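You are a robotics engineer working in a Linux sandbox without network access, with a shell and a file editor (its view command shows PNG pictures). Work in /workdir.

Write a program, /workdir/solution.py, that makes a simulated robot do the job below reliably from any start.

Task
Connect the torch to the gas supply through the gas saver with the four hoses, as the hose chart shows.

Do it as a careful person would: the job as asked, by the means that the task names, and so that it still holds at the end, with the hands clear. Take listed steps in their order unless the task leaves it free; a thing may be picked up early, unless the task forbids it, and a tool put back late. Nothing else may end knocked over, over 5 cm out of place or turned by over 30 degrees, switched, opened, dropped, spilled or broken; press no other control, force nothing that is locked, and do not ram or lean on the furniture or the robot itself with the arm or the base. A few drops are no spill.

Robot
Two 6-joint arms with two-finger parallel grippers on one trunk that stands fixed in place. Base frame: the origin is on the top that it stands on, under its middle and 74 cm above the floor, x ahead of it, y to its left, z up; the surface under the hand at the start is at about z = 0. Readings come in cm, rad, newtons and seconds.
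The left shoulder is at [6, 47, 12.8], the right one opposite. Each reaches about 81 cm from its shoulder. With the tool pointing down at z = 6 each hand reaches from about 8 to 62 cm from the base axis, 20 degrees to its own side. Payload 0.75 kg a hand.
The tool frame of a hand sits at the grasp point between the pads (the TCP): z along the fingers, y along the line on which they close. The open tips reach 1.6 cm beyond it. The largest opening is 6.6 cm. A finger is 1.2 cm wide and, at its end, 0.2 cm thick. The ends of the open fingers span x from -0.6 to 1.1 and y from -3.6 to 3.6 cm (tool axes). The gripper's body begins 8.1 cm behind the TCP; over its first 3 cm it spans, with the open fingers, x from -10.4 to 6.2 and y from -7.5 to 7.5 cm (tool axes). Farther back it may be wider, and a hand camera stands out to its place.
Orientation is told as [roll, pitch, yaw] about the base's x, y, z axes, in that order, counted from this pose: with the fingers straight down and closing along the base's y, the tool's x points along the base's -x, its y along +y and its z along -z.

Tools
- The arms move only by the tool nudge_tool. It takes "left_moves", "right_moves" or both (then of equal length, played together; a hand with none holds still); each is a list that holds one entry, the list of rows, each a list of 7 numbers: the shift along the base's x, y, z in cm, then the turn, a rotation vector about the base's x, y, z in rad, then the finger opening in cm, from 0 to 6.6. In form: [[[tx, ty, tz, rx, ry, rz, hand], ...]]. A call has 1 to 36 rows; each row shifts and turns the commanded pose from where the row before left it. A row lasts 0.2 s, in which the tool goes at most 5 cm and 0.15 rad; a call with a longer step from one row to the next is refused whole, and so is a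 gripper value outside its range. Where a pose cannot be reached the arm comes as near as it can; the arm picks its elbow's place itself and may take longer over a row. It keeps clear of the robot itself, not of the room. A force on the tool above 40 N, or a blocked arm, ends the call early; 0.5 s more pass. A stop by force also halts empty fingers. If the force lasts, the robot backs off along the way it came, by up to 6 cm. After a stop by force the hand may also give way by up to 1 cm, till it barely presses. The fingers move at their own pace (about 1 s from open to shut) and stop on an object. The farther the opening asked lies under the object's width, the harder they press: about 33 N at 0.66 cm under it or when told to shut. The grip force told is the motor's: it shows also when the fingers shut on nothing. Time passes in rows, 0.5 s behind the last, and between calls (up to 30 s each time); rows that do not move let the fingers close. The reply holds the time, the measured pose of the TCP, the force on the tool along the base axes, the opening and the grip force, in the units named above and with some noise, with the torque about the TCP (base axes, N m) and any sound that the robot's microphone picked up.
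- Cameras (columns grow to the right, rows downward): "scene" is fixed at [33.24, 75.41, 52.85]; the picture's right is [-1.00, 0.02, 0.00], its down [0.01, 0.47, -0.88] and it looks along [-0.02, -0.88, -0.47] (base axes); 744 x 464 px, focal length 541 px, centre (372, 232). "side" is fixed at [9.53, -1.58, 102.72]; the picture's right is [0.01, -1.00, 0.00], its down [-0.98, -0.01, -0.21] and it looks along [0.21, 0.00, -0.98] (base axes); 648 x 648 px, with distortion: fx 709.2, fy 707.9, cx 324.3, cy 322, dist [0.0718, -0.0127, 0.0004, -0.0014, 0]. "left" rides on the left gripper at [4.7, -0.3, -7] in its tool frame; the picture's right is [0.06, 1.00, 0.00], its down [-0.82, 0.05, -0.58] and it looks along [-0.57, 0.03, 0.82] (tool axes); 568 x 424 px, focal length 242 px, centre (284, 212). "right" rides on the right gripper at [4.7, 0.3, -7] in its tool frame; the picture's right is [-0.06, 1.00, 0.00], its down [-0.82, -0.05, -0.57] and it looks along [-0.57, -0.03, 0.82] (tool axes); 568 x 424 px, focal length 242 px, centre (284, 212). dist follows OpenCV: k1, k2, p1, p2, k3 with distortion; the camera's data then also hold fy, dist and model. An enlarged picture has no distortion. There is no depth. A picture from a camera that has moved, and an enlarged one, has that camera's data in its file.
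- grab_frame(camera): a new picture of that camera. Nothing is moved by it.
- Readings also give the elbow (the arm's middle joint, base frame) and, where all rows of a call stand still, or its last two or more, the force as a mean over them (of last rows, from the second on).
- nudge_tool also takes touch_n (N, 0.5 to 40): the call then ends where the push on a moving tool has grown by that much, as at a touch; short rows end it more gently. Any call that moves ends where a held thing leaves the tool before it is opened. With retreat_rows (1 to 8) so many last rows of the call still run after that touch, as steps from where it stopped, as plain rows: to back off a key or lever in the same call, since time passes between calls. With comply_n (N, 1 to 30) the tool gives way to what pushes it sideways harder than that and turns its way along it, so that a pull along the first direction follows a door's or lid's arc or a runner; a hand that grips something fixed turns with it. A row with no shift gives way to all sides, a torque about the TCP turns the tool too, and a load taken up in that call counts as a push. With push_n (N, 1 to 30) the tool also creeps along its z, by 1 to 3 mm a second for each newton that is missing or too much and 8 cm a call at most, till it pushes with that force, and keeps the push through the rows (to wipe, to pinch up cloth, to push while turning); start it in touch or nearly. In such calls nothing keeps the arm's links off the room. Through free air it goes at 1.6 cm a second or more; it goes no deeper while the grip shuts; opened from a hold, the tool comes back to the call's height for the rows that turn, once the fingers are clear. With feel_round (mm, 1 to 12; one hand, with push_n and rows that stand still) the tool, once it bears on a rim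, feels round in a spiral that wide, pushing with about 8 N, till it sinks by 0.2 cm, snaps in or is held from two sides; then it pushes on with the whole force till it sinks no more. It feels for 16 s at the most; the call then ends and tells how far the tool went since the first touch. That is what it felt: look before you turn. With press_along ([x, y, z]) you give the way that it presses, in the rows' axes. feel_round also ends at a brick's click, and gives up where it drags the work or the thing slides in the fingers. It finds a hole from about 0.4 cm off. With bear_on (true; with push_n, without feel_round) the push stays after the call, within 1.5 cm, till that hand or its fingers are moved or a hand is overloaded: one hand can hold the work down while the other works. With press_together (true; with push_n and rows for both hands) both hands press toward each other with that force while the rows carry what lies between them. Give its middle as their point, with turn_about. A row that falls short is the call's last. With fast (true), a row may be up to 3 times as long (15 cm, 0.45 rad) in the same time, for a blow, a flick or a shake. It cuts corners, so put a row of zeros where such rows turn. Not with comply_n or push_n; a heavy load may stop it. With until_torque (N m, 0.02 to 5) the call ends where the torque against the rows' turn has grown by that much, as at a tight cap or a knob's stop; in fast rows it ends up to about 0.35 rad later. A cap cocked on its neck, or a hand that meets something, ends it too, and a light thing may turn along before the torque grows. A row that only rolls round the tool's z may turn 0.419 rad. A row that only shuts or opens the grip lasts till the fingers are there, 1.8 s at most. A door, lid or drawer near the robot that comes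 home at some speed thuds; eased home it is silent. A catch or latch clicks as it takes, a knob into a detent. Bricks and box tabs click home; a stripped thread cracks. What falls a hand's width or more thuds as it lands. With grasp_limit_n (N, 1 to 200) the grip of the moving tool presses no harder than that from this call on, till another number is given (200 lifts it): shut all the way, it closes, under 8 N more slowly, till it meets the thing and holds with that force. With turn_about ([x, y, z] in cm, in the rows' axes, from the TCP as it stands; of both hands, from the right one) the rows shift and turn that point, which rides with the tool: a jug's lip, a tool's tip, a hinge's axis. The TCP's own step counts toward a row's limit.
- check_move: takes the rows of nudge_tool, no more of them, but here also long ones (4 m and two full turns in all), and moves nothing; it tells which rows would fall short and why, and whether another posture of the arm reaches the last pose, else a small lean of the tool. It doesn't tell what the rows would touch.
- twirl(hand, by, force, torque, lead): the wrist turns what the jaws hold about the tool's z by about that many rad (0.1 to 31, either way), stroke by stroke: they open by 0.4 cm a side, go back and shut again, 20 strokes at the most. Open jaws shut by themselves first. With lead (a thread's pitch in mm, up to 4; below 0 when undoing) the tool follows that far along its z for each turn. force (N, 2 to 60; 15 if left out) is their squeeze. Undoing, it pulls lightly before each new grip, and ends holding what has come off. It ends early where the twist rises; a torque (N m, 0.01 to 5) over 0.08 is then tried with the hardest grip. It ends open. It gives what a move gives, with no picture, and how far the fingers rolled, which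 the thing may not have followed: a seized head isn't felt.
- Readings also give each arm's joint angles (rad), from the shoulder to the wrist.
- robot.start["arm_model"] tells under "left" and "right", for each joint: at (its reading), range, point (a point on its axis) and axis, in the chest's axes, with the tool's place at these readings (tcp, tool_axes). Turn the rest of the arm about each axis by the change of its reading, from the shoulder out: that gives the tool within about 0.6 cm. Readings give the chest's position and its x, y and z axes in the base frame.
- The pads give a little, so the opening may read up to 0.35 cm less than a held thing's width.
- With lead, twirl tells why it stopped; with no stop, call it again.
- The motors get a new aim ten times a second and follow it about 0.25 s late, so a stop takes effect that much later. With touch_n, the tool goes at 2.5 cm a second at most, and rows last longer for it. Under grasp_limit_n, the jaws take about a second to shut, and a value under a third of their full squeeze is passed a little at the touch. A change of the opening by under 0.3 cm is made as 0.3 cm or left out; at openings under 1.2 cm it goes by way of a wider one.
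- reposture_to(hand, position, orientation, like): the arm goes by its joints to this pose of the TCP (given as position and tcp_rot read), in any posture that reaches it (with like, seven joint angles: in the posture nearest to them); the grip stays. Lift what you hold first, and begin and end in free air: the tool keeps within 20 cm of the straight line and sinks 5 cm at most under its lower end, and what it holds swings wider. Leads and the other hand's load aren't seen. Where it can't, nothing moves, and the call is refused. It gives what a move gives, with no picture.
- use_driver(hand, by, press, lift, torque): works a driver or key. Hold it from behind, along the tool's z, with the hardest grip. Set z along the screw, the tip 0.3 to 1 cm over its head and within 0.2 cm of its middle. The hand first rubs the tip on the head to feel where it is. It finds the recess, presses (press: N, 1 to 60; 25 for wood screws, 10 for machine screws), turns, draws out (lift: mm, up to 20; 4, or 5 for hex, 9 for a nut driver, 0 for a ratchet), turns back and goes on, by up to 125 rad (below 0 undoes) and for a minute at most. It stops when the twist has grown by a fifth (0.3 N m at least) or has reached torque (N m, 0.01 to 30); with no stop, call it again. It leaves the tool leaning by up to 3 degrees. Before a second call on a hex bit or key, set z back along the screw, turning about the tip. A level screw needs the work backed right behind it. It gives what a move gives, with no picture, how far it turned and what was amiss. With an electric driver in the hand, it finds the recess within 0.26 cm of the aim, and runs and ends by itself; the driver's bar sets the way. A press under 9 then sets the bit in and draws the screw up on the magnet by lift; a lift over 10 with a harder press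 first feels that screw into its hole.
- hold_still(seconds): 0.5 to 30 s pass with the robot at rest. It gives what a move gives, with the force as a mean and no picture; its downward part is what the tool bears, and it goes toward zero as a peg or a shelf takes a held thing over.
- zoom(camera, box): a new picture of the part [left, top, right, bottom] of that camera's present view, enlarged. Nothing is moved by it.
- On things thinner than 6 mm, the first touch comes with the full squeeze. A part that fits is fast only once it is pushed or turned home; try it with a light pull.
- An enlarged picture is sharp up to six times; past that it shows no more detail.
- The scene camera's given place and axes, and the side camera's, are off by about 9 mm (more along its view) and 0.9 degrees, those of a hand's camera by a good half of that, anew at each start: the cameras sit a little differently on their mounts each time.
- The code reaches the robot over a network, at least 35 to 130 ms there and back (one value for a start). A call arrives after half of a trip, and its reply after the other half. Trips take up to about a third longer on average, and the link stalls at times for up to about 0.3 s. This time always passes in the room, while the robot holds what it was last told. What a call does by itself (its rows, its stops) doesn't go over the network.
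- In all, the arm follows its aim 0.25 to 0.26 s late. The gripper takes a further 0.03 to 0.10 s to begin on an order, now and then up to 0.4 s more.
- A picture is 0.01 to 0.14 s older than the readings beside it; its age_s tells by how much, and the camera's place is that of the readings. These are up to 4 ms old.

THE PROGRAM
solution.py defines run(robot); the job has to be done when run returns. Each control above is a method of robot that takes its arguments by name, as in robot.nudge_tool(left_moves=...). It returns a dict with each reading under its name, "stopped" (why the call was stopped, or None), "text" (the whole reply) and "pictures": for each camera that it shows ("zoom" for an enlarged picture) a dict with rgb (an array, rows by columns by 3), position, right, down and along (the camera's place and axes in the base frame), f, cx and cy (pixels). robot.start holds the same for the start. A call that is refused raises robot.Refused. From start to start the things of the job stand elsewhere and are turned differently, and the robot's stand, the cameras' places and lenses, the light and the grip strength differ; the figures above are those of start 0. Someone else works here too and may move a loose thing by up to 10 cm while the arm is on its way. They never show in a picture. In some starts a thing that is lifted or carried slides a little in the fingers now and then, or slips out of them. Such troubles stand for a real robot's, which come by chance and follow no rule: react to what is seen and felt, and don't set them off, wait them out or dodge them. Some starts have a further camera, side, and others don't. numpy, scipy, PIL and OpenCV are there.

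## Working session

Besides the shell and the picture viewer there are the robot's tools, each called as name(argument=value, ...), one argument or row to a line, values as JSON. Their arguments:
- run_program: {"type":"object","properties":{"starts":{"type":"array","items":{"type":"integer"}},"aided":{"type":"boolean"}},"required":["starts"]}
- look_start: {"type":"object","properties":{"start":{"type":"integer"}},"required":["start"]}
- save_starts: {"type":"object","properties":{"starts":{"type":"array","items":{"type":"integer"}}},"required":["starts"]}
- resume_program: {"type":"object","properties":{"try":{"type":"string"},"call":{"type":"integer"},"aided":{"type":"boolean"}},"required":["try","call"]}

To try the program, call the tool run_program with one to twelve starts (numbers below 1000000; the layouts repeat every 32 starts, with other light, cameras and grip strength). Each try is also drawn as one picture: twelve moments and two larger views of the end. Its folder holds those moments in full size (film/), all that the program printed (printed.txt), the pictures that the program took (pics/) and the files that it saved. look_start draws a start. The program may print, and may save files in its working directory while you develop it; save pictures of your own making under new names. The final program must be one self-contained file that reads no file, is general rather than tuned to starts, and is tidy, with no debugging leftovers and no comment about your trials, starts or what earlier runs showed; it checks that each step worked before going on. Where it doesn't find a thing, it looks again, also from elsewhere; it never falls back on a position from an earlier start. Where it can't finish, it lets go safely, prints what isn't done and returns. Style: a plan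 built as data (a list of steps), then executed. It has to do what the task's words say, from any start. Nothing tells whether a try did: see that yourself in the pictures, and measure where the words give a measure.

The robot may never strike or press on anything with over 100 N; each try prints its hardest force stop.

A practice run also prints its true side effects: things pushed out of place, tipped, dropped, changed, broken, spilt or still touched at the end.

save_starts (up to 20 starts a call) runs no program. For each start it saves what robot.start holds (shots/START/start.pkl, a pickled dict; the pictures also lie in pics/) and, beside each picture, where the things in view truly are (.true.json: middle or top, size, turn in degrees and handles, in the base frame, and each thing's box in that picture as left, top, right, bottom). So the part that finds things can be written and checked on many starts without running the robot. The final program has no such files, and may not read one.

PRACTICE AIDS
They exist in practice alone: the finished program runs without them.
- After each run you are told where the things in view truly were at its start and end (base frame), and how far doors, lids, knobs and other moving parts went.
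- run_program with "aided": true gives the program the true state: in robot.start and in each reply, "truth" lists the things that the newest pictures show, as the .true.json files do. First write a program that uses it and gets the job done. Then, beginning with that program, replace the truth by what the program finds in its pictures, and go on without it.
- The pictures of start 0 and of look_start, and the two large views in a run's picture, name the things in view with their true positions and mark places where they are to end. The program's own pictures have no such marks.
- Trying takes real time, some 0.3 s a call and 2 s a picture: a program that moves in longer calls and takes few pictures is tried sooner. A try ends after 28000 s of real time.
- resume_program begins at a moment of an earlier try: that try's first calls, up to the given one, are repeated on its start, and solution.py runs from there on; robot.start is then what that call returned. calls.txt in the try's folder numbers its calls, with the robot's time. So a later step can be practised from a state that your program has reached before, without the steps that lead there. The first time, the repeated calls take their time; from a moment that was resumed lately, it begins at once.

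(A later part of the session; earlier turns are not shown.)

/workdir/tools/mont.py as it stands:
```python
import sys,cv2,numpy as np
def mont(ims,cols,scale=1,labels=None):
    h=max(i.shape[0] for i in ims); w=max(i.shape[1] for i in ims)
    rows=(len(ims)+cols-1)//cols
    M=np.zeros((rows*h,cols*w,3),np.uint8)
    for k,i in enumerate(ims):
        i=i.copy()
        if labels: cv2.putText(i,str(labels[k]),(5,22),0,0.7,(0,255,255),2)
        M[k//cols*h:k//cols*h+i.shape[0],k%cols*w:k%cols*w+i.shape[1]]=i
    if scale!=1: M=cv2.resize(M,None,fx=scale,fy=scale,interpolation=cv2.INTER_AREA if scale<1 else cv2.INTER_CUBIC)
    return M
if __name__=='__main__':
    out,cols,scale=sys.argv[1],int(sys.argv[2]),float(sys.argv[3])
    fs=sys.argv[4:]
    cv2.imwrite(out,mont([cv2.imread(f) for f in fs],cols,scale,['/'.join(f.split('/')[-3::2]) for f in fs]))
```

View /workdir/v/a.jpg

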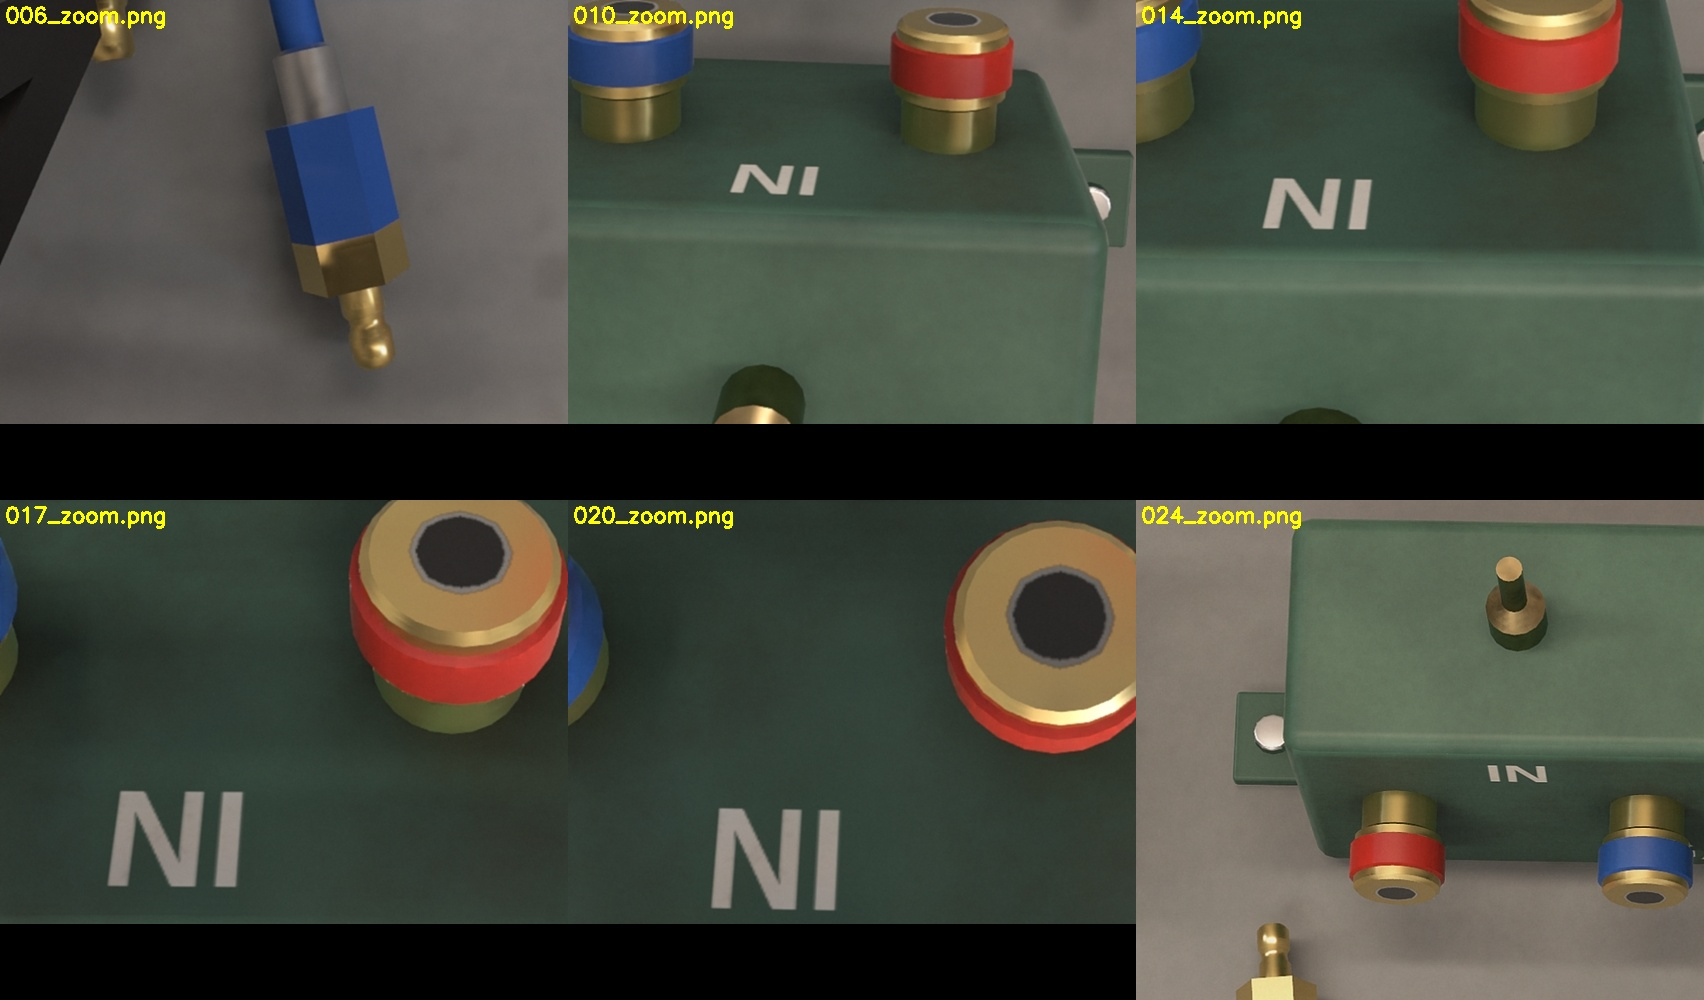

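```bash
cd /workdir; mkdir -p src; cat > src/fit.py <<'E'
import numpy as np, cv2
from scipy.spatial.transform import Rotation
from scipy.ndimage import gaussian_filter1d

class D:  # dims
    body=1.05; nut=1.95; tip=3.35; hexr=1.0; fer=0.56; ferx=-2.25
    bore=0.47; ring=0.53; barrel=1.1; collar=1.15; c0=0.4; c1=1.2
def unit(v): return v/np.linalg.norm(v,axis=-1,keepdims=True)
def turn(v): return Rotation.from_rotvec(v).as_matrix()
TINT={'red':np.array([0.63,-1,0.37]),'blue':np.array([-0.7,0,0.7])}
BRASS=np.array([0.5,0.5,-1.0]); LIGHT=np.ones(3)/3
class View:
    def __init__(s,p):
        s.rgb=np.asarray(p['rgb'],np.float32); s.pos=np.array(p['position'],float)
        s.R=Rotation.from_matrix(np.array([p['right'],p['down'],p['along']]).T).as_matrix()
        s.f=p['f']; s.c=np.array([p['cx'],p['cy']])
    def project(s,X):
        q=(X-s.pos)@s.R
        return s.c+s.f*q[...,:2]/np.maximum(q[...,2:],0.1)
    def ray(s,uv):
        uv=np.asarray(uv,float); q=np.concatenate([(uv-s.c)/s.f,np.ones(uv.shape[:-1]+(1,))],-1)
        return q@s.R.T
    def sample(s,uv,img=None):
        uv=(uv-0.5).astype(np.float32)
        return cv2.remap(s.rgb if img is None else img,uv[...,0],uv[...,1],cv2.INTER_LINEAR,borderMode=cv2.BORDER_REPLICATE)
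    def inside(s,uv,m=2):
        h,w=s.rgb.shape[:2]
        return (uv[...,0]>m)&(uv[...,0]<w-m)&(uv[...,1]>m)&(uv[...,1]<h-m)
def load(f):
    import json
    p=json.load(open(f[:-4]+'.json')); p['rgb']=cv2.imread(f)[:,:,::-1]; return p
def seg(a,b,n):
    t=np.linspace(0.12,0.88,n)[:,None]
    return a+t*(b-a),np.tile(unit(b-a),(n,1))
def behind_rod(P,eye,x0,x1,r):
    """points whose line of sight passes through the rod"""
    t=np.linspace(0.004,0.5,60)[None,:,None]
    Q=P[:,None]+t*(eye-P)[:,None]
    return ((Q[...,0]>x0)&(Q[...,0]<x1)&(np.hypot(Q[...,1],Q[...,2])<r)).any(1)
def plug_edges(eye,col):
    a=np.arange(7)*np.pi/3; ring=np.stack([0*a,np.cos(a),np.sin(a)],1)*D.hexr
    nrm=unit(ring[:-1]+ring[1:]); vis=nrm@eye>D.hexr*0.866+0.05
    X=np.array([1.,0,0]); back=eye[0]<-D.body
    E=[]
    def add(P,T,out,w): E.append((P,T,np.broadcast_to(out,P.shape),np.broadcast_to(w,P.shape)))
    for k in range(6):
        p,q=ring[k],ring[k+1]
        if vis[k]:
            add(*seg(p+D.body*X,q+D.body*X,8),X,TINT[col])
            add(*seg(p+D.nut*X,q+D.nut*X,6),X,BRASS)
            add(*seg(p-D.body*X,q-D.body*X,8),-X,np.zeros(3) if back else TINT[col])
        elif back:
            add(*seg(p-D.body*X,q-D.body*X,8),nrm[k],TINT[col])
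        if vis[k]!=vis[k-1]:
            add(*seg(p-D.body*X,p+D.body*X,12),p,TINT[col])
            add(*seg(p+D.body*X,p+D.nut*X,4),p,BRASS)
        elif vis[k]:
            add(*seg(p-D.body*X,p+D.body*X,6),p,np.zeros(3))
    P,T,O,W=[np.concatenate(x) for x in zip(*E)]
    ok=~behind_rod(P,eye,-9,-D.body,D.fer+0.1)
    return P[ok],T[ok],O[ok],W[ok]
def socket_edges(eye,col):
    a=np.arange(48)*np.pi/24; N=np.stack([0*a,np.cos(a),np.sin(a)],1); T=np.stack([0*a,-np.sin(a),np.cos(a)],1)
    X=np.array([1.,0,0]); E=[]
    def add(P,T,out,w,m=slice(None)): E.append((P[m],T[m],np.broadcast_to(out,P.shape)[m],np.broadcast_to(w,P.shape)[m]))
    facing=N@eye-D.collar
    side=np.linalg.norm(eye[1:])
    add(N*D.bore,T,N,-LIGHT)
    add(N*D.ring,T,N,-BRASS)
    add(N*D.barrel+D.c0*X,T,N,-TINT[col],facing>0.1*side)
    add(N*D.collar+D.c1*X,T,N,TINT[col],facing>0)
    add(N*D.collar+D.c0*X,T,N,TINT[col],(facing<0)&(facing>-0.08*abs(eye[0])))
    if side>D.collar*1.5:
        b=np.arctan2(eye[2],eye[1])
        for sg in (-1,1):
            c=b+sg*np.arccos(D.collar/side); n=np.array([0,np.cos(c),np.sin(c)])
            add(*seg(n*D.collar+D.c0*X,n*D.collar+D.c1*X,6),n,TINT[col])
    return [np.concatenate(x) for x in zip(*E)]
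def find_edges(v,p,R,edges,reach):
    P,T,O,W=edges
    uv=v.project(p+P@R.T); t=unit(v.project(p+(P+0.01*T)@R.T)-uv); n=np.stack([-t[:,1],t[:,0]],1)
    n*=np.where(((v.project(p+(P+0.01*O)@R.T)-uv)*n).sum(1)<0,-1,1)[:,None]
    s=np.arange(-reach-3,reach+3.01,0.5)
    g=uv[:,None]+s[None,:,None]*n[:,None]
    prof=sum(v.sample(g+k*t[:,None]) for k in (-1,0,1))/3
    d=gaussian_filter1d(prof,max(1.6,reach/5),axis=1,order=1)*2
    free=~W.any(1)
    r=np.where(free[:,None],np.linalg.norm(d,axis=2)/1.7,-(d*W[:,None]).sum(2))
    k=np.argmax((r*np.exp(-0.5*(s/reach)**2))[:,4:-4],1)+4
    i=np.arange(len(k))
    for _ in range(2): k=np.clip(k+np.where(r[i,k+1]>r[i,k],1,np.where(r[i,k-1]>r[i,k],-1,0)),1,len(s)-2)
    a,b,c=r[i,k-1],r[i,k],r[i,k+1]
    off=s[k]+0.25*np.clip((a-c)/np.minimum(a-2*b+c,-1e-6),-2,2)
    w=np.clip((b*max(1,reach/8)-1.5)/4,0,1)*v.inside(uv)*(np.abs(off)<reach+0.5)*np.where(free,reach<5,1)
    return uv+off[:,None]*n,n,w
def fit(v,p,R,model,reaches,prior=np.zeros(6),hide=None):
    p0,R0=p,R
    for reach in reaches:
        edges=model((v.pos-p)@R)
        if hide is not None:
            ok=~hide(p+edges[0]@R.T); edges=[e[ok] for e in edges]
        q,n,w=find_edges(v,p,R,edges,reach); P=edges[0]
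        res=lambda p,R:((v.project(p+P@R.T)-q)*n).sum(1)
        for it in range(5):
            r=res(p,R); J=np.empty((len(r),6))
            for k,e in enumerate(np.eye(3)*1e-4):
                J[:,k]=(res(p+R@e,R)-r)/1e-4; J[:,3+k]=(res(p,R@turn(e))-r)/1e-4
            sc=max(0.5,reach/(2+1.5*it)); u=w/(1+(r/sc)**2)**2/sc**2/4
            dev=np.r_[(p-p0)@R,Rotation.from_matrix(R0.T@R).as_rotvec()]
            L=np.asarray(prior)**2+1e-3
            H=J.T@(J*u[:,None])+np.diag(L)
            x=-np.linalg.solve(H,J.T@(u*r)+L*dev)
            p,R=p+R@x[:3],R@turn(x[3:])
    r=res(p,R)
    return p,R,dict(r=r,w=w,q=q,P=P,H=H,edges=edges,good=float(np.mean((w>0.3)&(np.abs(r)<1.2))))
def draw(v,p,R,info,k=1):
    im=cv2.resize(v.rgb[:,:,::-1].astype(np.uint8),None,fx=k,fy=k,interpolation=cv2.INTER_CUBIC)
    for u,q,w,r in zip(v.project(p+info['P']@R.T),info['q'],info['w'],info['r']):
        cv2.circle(im,tuple(np.round((u*k-.5)*4).astype(int).tolist()),4,(0,255,0) if w>.3 and abs(r)<1.2 else (255,0,255),-1,cv2.LINE_AA,2)
    return im
E
cat > tools/cal1.py <<'E'
import sys; sys.path[:0]=['/workdir/src','/workdir/tools']
from fit import *; from mont import mont
from scipy.optimize import minimize
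def start(v,uv,width_px,width):
    d=v.ray(uv); return v.pos+d*v.f*width/width_px
ims=[]
S=[('005_start0/pics/010_zoom.png',(385,19),122,'red'),('005_start0/pics/017_zoom.png',(461,52),220,'red'),('005_start0/pics/020_zoom.png',(492,116),226,'red'),('005_start0/pics/024_zoom.png',(260,393),95,'red'),('005_start0/pics/024_zoom.png',(509,397),95,'blue'),
('003_start0/pics/014_zoom.png',(150,343),106,'blue'),('003_start0/pics/014_zoom.png',(429,348),108,'red'),('003_start0/pics/010_zoom.png',(338,335),106,'red'),('003_start0/pics/009_zoom.png',(382,330),104,'red')]
st=[]
for f,uv,w,col in S:
    v=View(load('/workdir/runs/'+f)); p=start(v,uv,w,2.3); R=np.eye(3)
    p,R,i=fit(v,p,R,lambda e:socket_edges(e,col),[12,8,5,3,3],prior=[0,0,0,100,1,1]); st.append([v,p,R,col])
for rep in range(6):
    names=['bore','ring','barrel','c0','c1']
    A=[];b=[]
    for s in st:
        v,p,R,col=s; p,R,i=fit(v,p,R,lambda e:socket_edges(e,col),[4,3],prior=[0,0,0,100,1,1]); s[1:3]=p,R
        eye=(v.pos-p)@R; E=socket_edges(eye,col); q,n,w=find_edges(v,p,R,E,3)
        res=lambda p,R,P:((v.project(p+P@R.T)-q)*n).sum(1)
        r=res(p,R,E[0]); J=[];K=[]
        for e in np.eye(3)*1e-4: J+=[(res(p+R@e,R,E[0])-r)/1e-4]
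        for e in np.eye(3)[1:]*1e-4: J+=[(res(p,R@turn(e),E[0])-r)/1e-4]
        for nm in names:
            setattr(D,nm,getattr(D,nm)+1e-6); K+=[(res(p,R,socket_edges(eye,col)[0])-r)/1e-6]; setattr(D,nm,getattr(D,nm)-1e-6)
        u=np.sqrt(w/(1+(r/1)**2)**2); J=np.array(J).T*u[:,None]; K=np.array(K).T*u[:,None]
        Pn=np.eye(len(r))-J@np.linalg.pinv(J); A.append(Pn@K); b.append(Pn@(r*u))
        if rep==5: ims.append(draw(v,p,R,i)[:424,:568]); print(np.round(p,2),np.round(np.degrees(Rotation.from_matrix(R).as_rotvec()),1),round(i['good'],2),np.round(np.sqrt(np.diag(np.linalg.inv(i['H']))),3))
    x=-np.linalg.lstsq(np.concatenate(A),np.concatenate(b),rcond=None)[0]
    for nm,d in zip(names,x): setattr(D,nm,getattr(D,nm)+d)
    print({n:round(getattr(D,n),3) for n in names})
S=[('005_start0/pics/006_zoom.png',(333,175),110,'blue',15),('004_start0/pics/029_zoom.png',(264,215),186,'red',0),('003_start0/pics/010_zoom.png',(55,85),105,'blue',27),('003_start0/pics/024_zoom.png',(88,487),38,'red',5)]
st=[]
for f,uv,w,col,yaw in S:
    v=View(load('/workdir/runs/'+f)); p=start(v,uv,w,2.0); R=turn([0,0,np.radians(yaw)])
    p,R,i=fit(v,p,R,lambda e:plug_edges(e,col),[20,16,12,8,5,3,3],prior=[0,0,0,3,3,1]); st.append([v,p,R,col])
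for rep in range(6):
    names=['body','nut']
    A=[];b=[]
    for s in st:
        v,p,R,col=s; p,R,i=fit(v,p,R,lambda e:plug_edges(e,col),[6,4,3],prior=[0,0,0,1,1,1]); s[1:3]=p,R
        eye=(v.pos-p)@R; E=plug_edges(eye,col); q,n,w=find_edges(v,p,R,E,3)
        res=lambda p,R,P:((v.project(p+P@R.T)-q)*n).sum(1)
        r=res(p,R,E[0]); J=[];K=[]
        for e in np.eye(3)*1e-4: J+=[(res(p+R@e,R,E[0])-r)/1e-4,(res(p,R@turn(e),E[0])-r)/1e-4]
        for nm in names:
            setattr(D,nm,getattr(D,nm)+1e-6); K+=[(res(p,R,plug_edges(eye,col)[0])-r)/1e-6]; setattr(D,nm,getattr(D,nm)-1e-6)
        u=np.sqrt(w/(1+(r/1)**2)**2); J=np.array(J).T*u[:,None]; K=np.array(K).T*u[:,None]
        Pn=np.eye(len(r))-J@np.linalg.pinv(J); A.append(Pn@K); b.append(Pn@(r*u))
        if rep==5: ims.append(draw(v,p,R,i)[:424,:568]); print(np.round(p,2),np.round(np.degrees(Rotation.from_matrix(R).as_rotvec()),1),round(i['good'],2),np.round(np.sqrt(np.diag(np.linalg.inv(i['H']))),3))
    x=-np.linalg.lstsq(np.concatenate(A),np.concatenate(b),rcond=None)[0]
    for nm,d in zip(names,x): setattr(D,nm,getattr(D,nm)+d)
    print({n:round(getattr(D,n),3) for n in names})
cv2.imwrite('/workdir/v/a.jpg',mont([ims[k] for k in (0,1,6,9,10,11)],3,1))
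E
python3 tools/cal1.py
```

```text
{'bore': np.float64(0.453), 'ring': np.float64(0.519), 'barrel': np.float64(1.039), 'c0': np.float64(0.366), 'c1': np.float64(1.17)}
{'bore': np.float64(0.449), 'ring': np.float64(0.516), 'barrel': np.float64(1.032), 'c0': np.float64(0.363), 'c1': np.float64(1.16)}
{'bore': np.float64(0.448), 'ring': np.float64(0.515), 'barrel': np.float64(1.029), 'c0': np.float64(0.363), 'c1': np.float64(1.157)}
{'bore': np.float64(0.447), 'ring': np.float64(0.515), 'barrel': np.float64(1.027), 'c0': np.float64(0.363), 'c1': np.float64(1.156)}
{'bore': np.float64(0.447), 'ring': np.float64(0.515), 'barrel': np.float64(1.026), 'c0': np.float64(0.364), 'c1': np.float64(1.156)}
[43.09  9.49  4.46] [-0.   1.2  1.4] 1.0 [0.014 0.005 0.049 0.01  0.005 0.005]
[43.43  9.6   4.03] [-0.   1.9  3.4] 0.91 [0.019 0.002 0.012 0.01  0.006 0.005]
[43.73  9.88  3.99] [-0.   1.2  3.8] 0.82 [0.025 0.002 0.007 0.01  0.006 0.005]
[42.89  9.39  3.85] [ 0.  -0.  -0.3] 1.0 [0.118 0.04  0.347 0.01  0.007 0.006]
[42.86  3.35  3.8 ] [ 0.  -0.1 -0.3] 1.0 [0.121 0.019 0.357 0.01  0.007 0.006]
[43.88  3.9   3.92] [-0.1  1.1  3.1] 0.99 [0.044 0.011 0.018 0.01  0.009 0.008]
[43.57  9.9   3.91] [-0.1  1.1  3.7] 0.94 [0.043 0.009 0.018 0.01  0.01  0.008]
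[ 43.14 -27.1    4.4 ] [-0.  -0.3  2.4] 0.97 [0.042 0.004 0.019 0.01  0.01  0.007]
[43.51 24.41  3.99] [-0.1  1.5  3.8] 1.0 [0.043 0.006 0.018 0.01  0.01  0.007]
{'bore': np.float64(0.447), 'ring': np.float64(0.515), 'barrel': np.float64(1.025), 'c0': np.float64(0.364), 'c1': np.float64(1.156)}
{'body': np.float64(1.046), 'nut': np.float64(1.952)}
{'body': np.float64(1.046), 'nut': np.float64(1.953)}
{'body': np.float64(1.046), 'nut': np.float64(1.953)}
{'body': np.float64(1.046), 'nut': np.float64(1.953)}
{'body': np.float64(1.046), 'nut': np.float64(1.953)}
[32.25  1.55  1.13] [ 1.7  1.5 16.4] 0.93 [0.004 0.003 0.019 0.008 0.006 0.003]
[39.92 19.86  4.45] [ 0.4  1.6 -0.6] 0.83 [0.018 0.002 0.009 0.004 0.002 0.002]
[ 39.1  -32.25   0.94] [-1.6  0.3 27.7] 0.67 [0.033 0.032 0.041 0.008 0.008 0.005]
[39.32 12.42  1.26] [0.4 0.3 5. ] 0.94 [0.155 0.051 0.486 0.018 0.018 0.008]
{'body': np.float64(1.046), 'nut': np.float64(1.953)}
```

View /workdir/v/a.jpg

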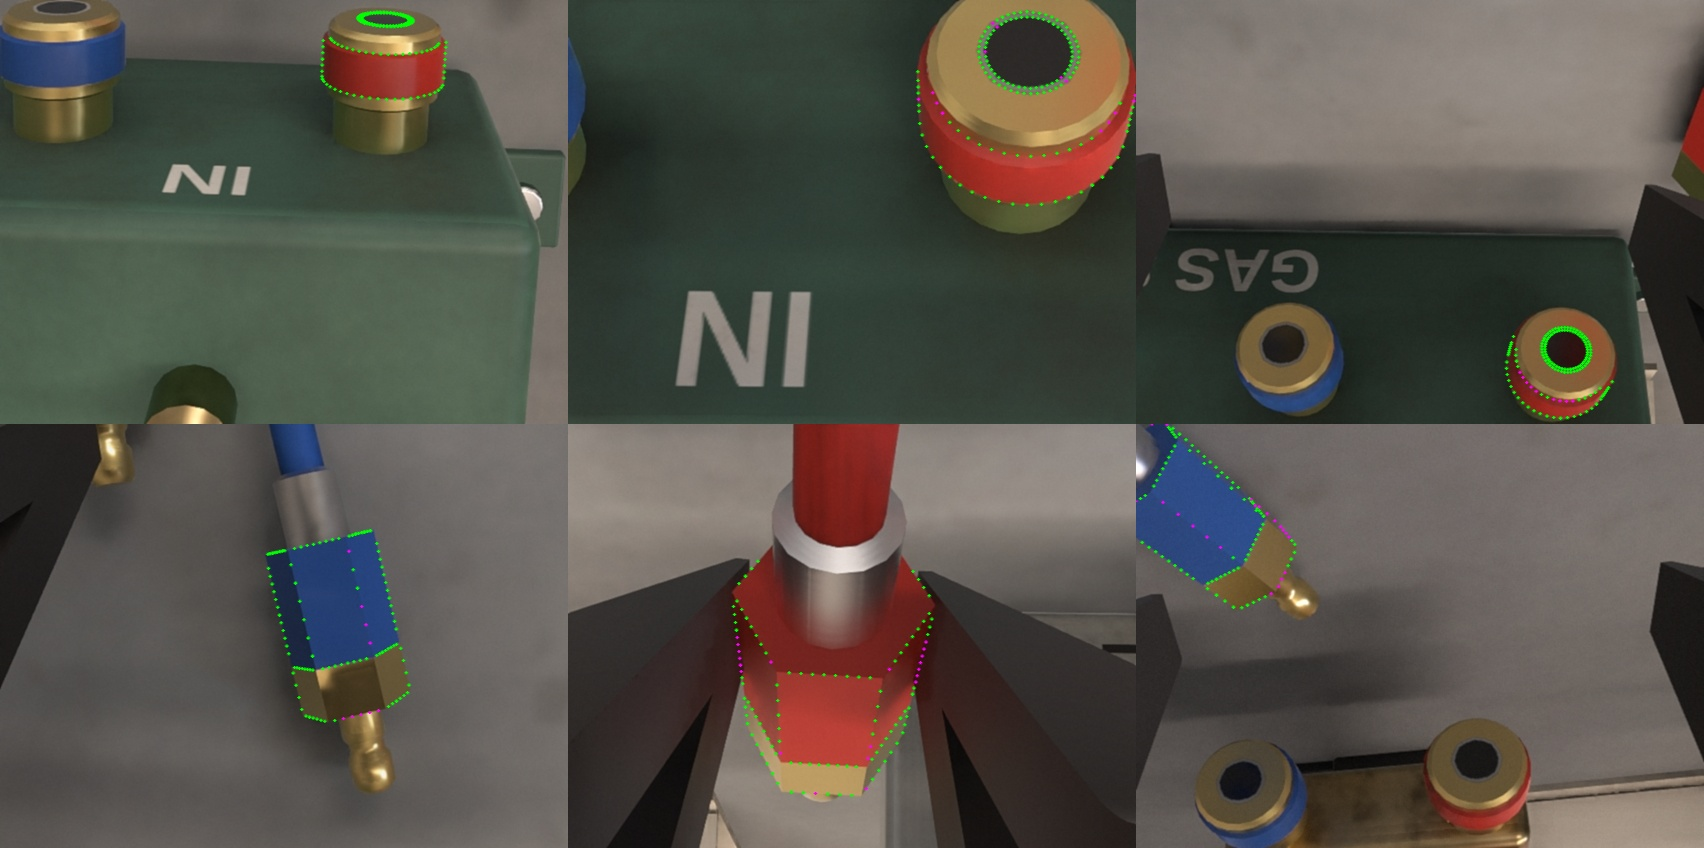

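```bash
cd /workdir; python3 - <<'E'
import cv2,sys
sys.path.insert(0,'/workdir/tools')
from mont import mont
ims=[];lab=[]
for s in (0,1,3,7,13,17,22,30):
    for c in ('left','right'):
        im=cv2.imread(f'shots/{s}/pics/000_{c}.png')[125:235,130:440]
        ims.append(im);lab.append(f'{s}{c[0]}')
cv2.imwrite('v/a.jpg',mont(ims,4,1.4,lab))
E
```

```text
(no output)
```

View /workdir/v/a.jpg

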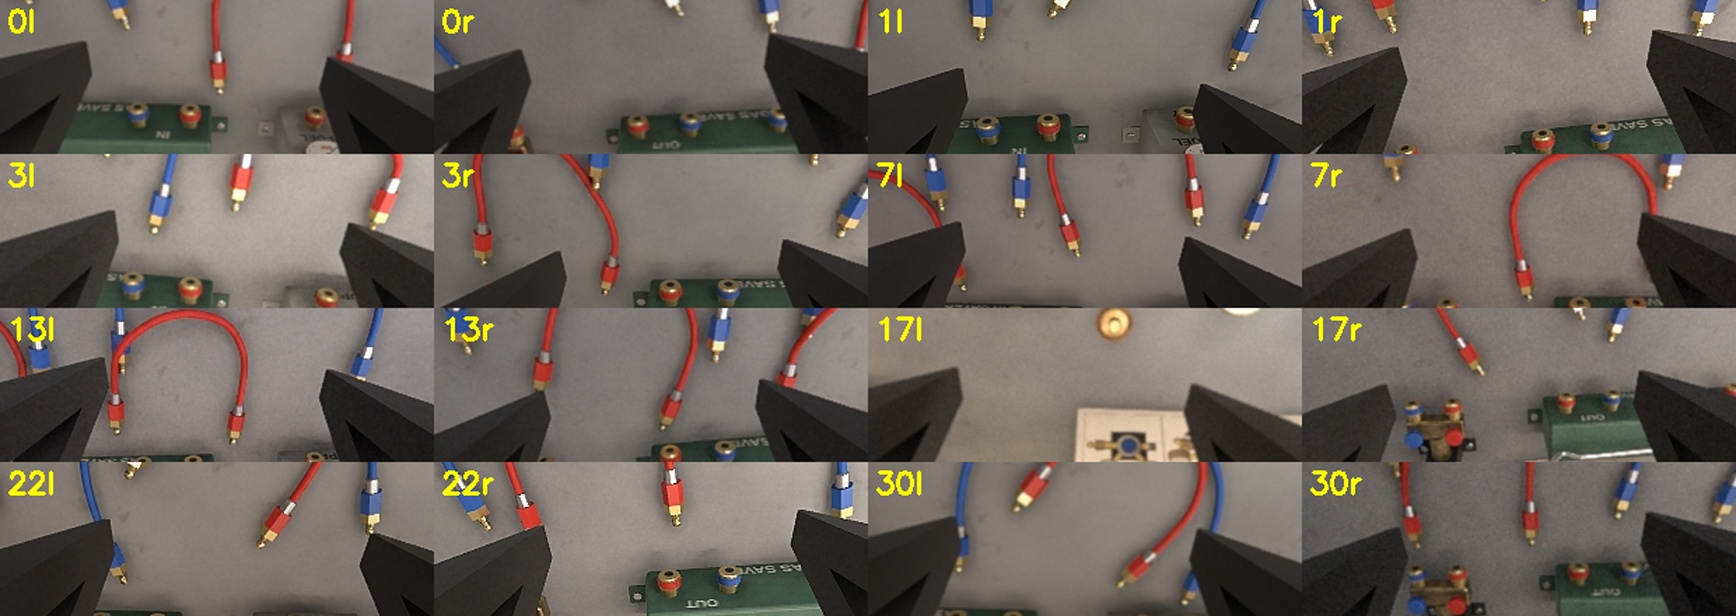

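```bash
cd /workdir; cat > tools/cal2.py <<'E'
import sys,pickle; sys.path[:0]=['/workdir/src','/workdir/tools']
from fit import *; from mont import mont
R0=np.diag([-1.,1,-1])
def tool(r): return Rotation.from_euler('xyz',r).as_matrix()@R0
st=pickle.load(open('shots/0/start.pkl','rb'))
v=View(st['pictures']['left']); p=np.array(st['left_position']); R=tool(st['left_tcp_rot'])
def bp(uv,y):
    e=(v.pos-p)@R; d=v.ray(uv)@R; return e+d*(y-e[1])/d[1]
print((v.pos-p)@R)
for uv,y in [((189.3,154.3),-3.5),((195,176.4),-3.3),((130,172.9),-4.5),((165.7,234.3),-3.3),((364.3,165.7),3.5),((358.6,188.6),3.3)]: print(bp(uv,y))
par=dict(ax=0.35,ay=0.2,bx=-0.45,bz=1.6,cx=1.0,dx=-0.7)
def fing(eye,o=6.6):
    E=[]
    for s in (-1,1):
        A=np.array([par['ax'],s*(o/2+par['ay']),1.6]); B=np.array([par['bx'],s*o/2,par['bz']])
        C=np.array([par['cx'],s*(o/2+1.0),0.0]); Dd=np.array([par['dx'],s*o/2,-1.5])
        for a,b,n,out in ((A,B,14,[0,-s,0]),(A,C,14,[1,0,0]),(B,Dd,14,[0,-s,0])):
            P,T=seg(a,b,n); E.append((P,T,np.broadcast_to(np.array(out,float),P.shape),np.broadcast_to(-LIGHT,P.shape)))
    return [np.concatenate(x) for x in zip(*E)]
S=[]
for s in range(32):
    st=pickle.load(open(f'shots/{s}/start.pkl','rb'))
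    for h in ('left','right'):
        v=View(st['pictures'][h]); p=np.array(st[h+'_position']); R=tool(st[h+'_tcp_rot']); S.append([v,p,R,p,R,st[h+'_opening']])
for rep in range(6):
    A=[];b=[];T=[];G=[]
    for s in S:
        v,p0,Ra,p,R,o=s
        p,R,i=fit(v,p0,Ra,lambda e:fing(e,o),[24,16,8,4,3],prior=[1,1,1,150,150,100]); s[3:5]=p,R
        T.append(np.r_[(p-p0)@Ra,np.degrees(Rotation.from_matrix(Ra.T@R).as_rotvec())]);G.append(i['good'])
        Ee=fing(0,o); q,n,w=find_edges(v,p,R,Ee,4)
        res=lambda p,R,P:((v.project(p+P@R.T)-q)*n).sum(1)
        r=res(p,R,Ee[0]); J=[(res(p+R@e,R,Ee[0])-r)/1e-4 for e in np.eye(3)*1e-4];K=[]
        names=['bx','cx','dx','ay']
        for nm in names:
            par[nm]+=1e-6; K+=[(res(p,R,fing(0,o)[0])-r)/1e-6]; par[nm]-=1e-6
        u=np.sqrt(w/(1+(r/1.5)**2)**2); J=np.array(J).T*u[:,None]; K=np.array(K).T*u[:,None]
        Pn=np.eye(len(r))-J@np.linalg.pinv(J); A.append(Pn@K); b.append(Pn@(r*u))
    x=-np.linalg.lstsq(np.concatenate(A),np.concatenate(b),rcond=None)[0]
    for nm,d in zip(names,x): par[nm]+=d
    T=np.array(T); print({k:round(float(x),3) for k,x in par.items()},np.round(np.median(T,0),2),np.round(T.std(0),2),np.round(np.percentile(G,[0,10,50]),2))
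print(np.round(np.abs(T-np.median(T,0)).max(0),2))
ims=[]
for k in np.argsort(G)[[0,1,2,3,30,31]]:
    v,p0,Ra,p,R,o=S[k]; p,R,i=fit(v,p,R,lambda e:fing(e,o),[3],prior=[1,1,1,150,150,100]); ims.append(draw(v,p,R,i,2)[250:520,240:900])
cv2.imwrite('v/a.jpg',mont(ims,3,0.85))
E
python3 tools/cal2.py
```

```text
[ 4.75848303 -0.28930109 -7.07084465]
[ 1.22138814 -3.5         1.2530339 ]
[ 0.52193149 -3.3         0.91131819]
[ 1.41892401 -4.5        -0.77899659]
[ 0.19410671 -3.3        -1.95244025]
[0.49667047 3.5        2.80146926]
[-0.33996048  3.3         2.22115975]
{'ax': 0.35, 'ay': 0.044, 'bx': -0.598, 'bz': 1.6, 'cx': 0.765, 'dx': -1.059} [ 0.23  0.03  0.22 -0.    0.04 -0.  ] [0.37 0.27 0.48 0.02 0.01 0.08] [0.23 0.46 0.55]
{'ax': 0.35, 'ay': 0.007, 'bx': -0.681, 'bz': 1.6, 'cx': 0.621, 'dx': -1.193} [ 0.44  0.03  0.03 -0.01  0.05  0.01] [0.36 0.27 0.51 0.13 0.03 0.23] [0.17 0.67 0.86]
{'ax': 0.35, 'ay': 0.002, 'bx': -0.696, 'bz': 1.6, 'cx': 0.591, 'dx': -1.216} [ 0.54  0.04  0.01  0.01  0.06 -0.02] [0.37 0.27 0.48 0.15 0.05 0.31] [0.2  0.69 0.98]
{'ax': 0.35, 'ay': 0.001, 'bx': -0.697, 'bz': 1.6, 'cx': 0.586, 'dx': -1.221} [ 0.55  0.05 -0.01  0.01  0.02 -0.03] [0.36 0.27 0.52 0.15 0.05 0.32] [0.15 0.58 0.98]
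{'ax': 0.35, 'ay': 0.001, 'bx': -0.698, 'bz': 1.6, 'cx': 0.585, 'dx': -1.223} [ 0.54  0.05  0.03  0.02  0.01 -0.03] [0.38 0.28 0.51 0.14 0.05 0.32] [0.15 0.68 0.98]
{'ax': 0.35, 'ay': 0.002, 'bx': -0.697, 'bz': 1.6, 'cx': 0.585, 'dx': -1.223} [ 0.54  0.05  0.03  0.02  0.01 -0.03] [0.38 0.28 0.51 0.14 0.05 0.32] [0.15 0.68 0.98]
[1.23 0.62 1.23 0.35 0.11 0.89]
```

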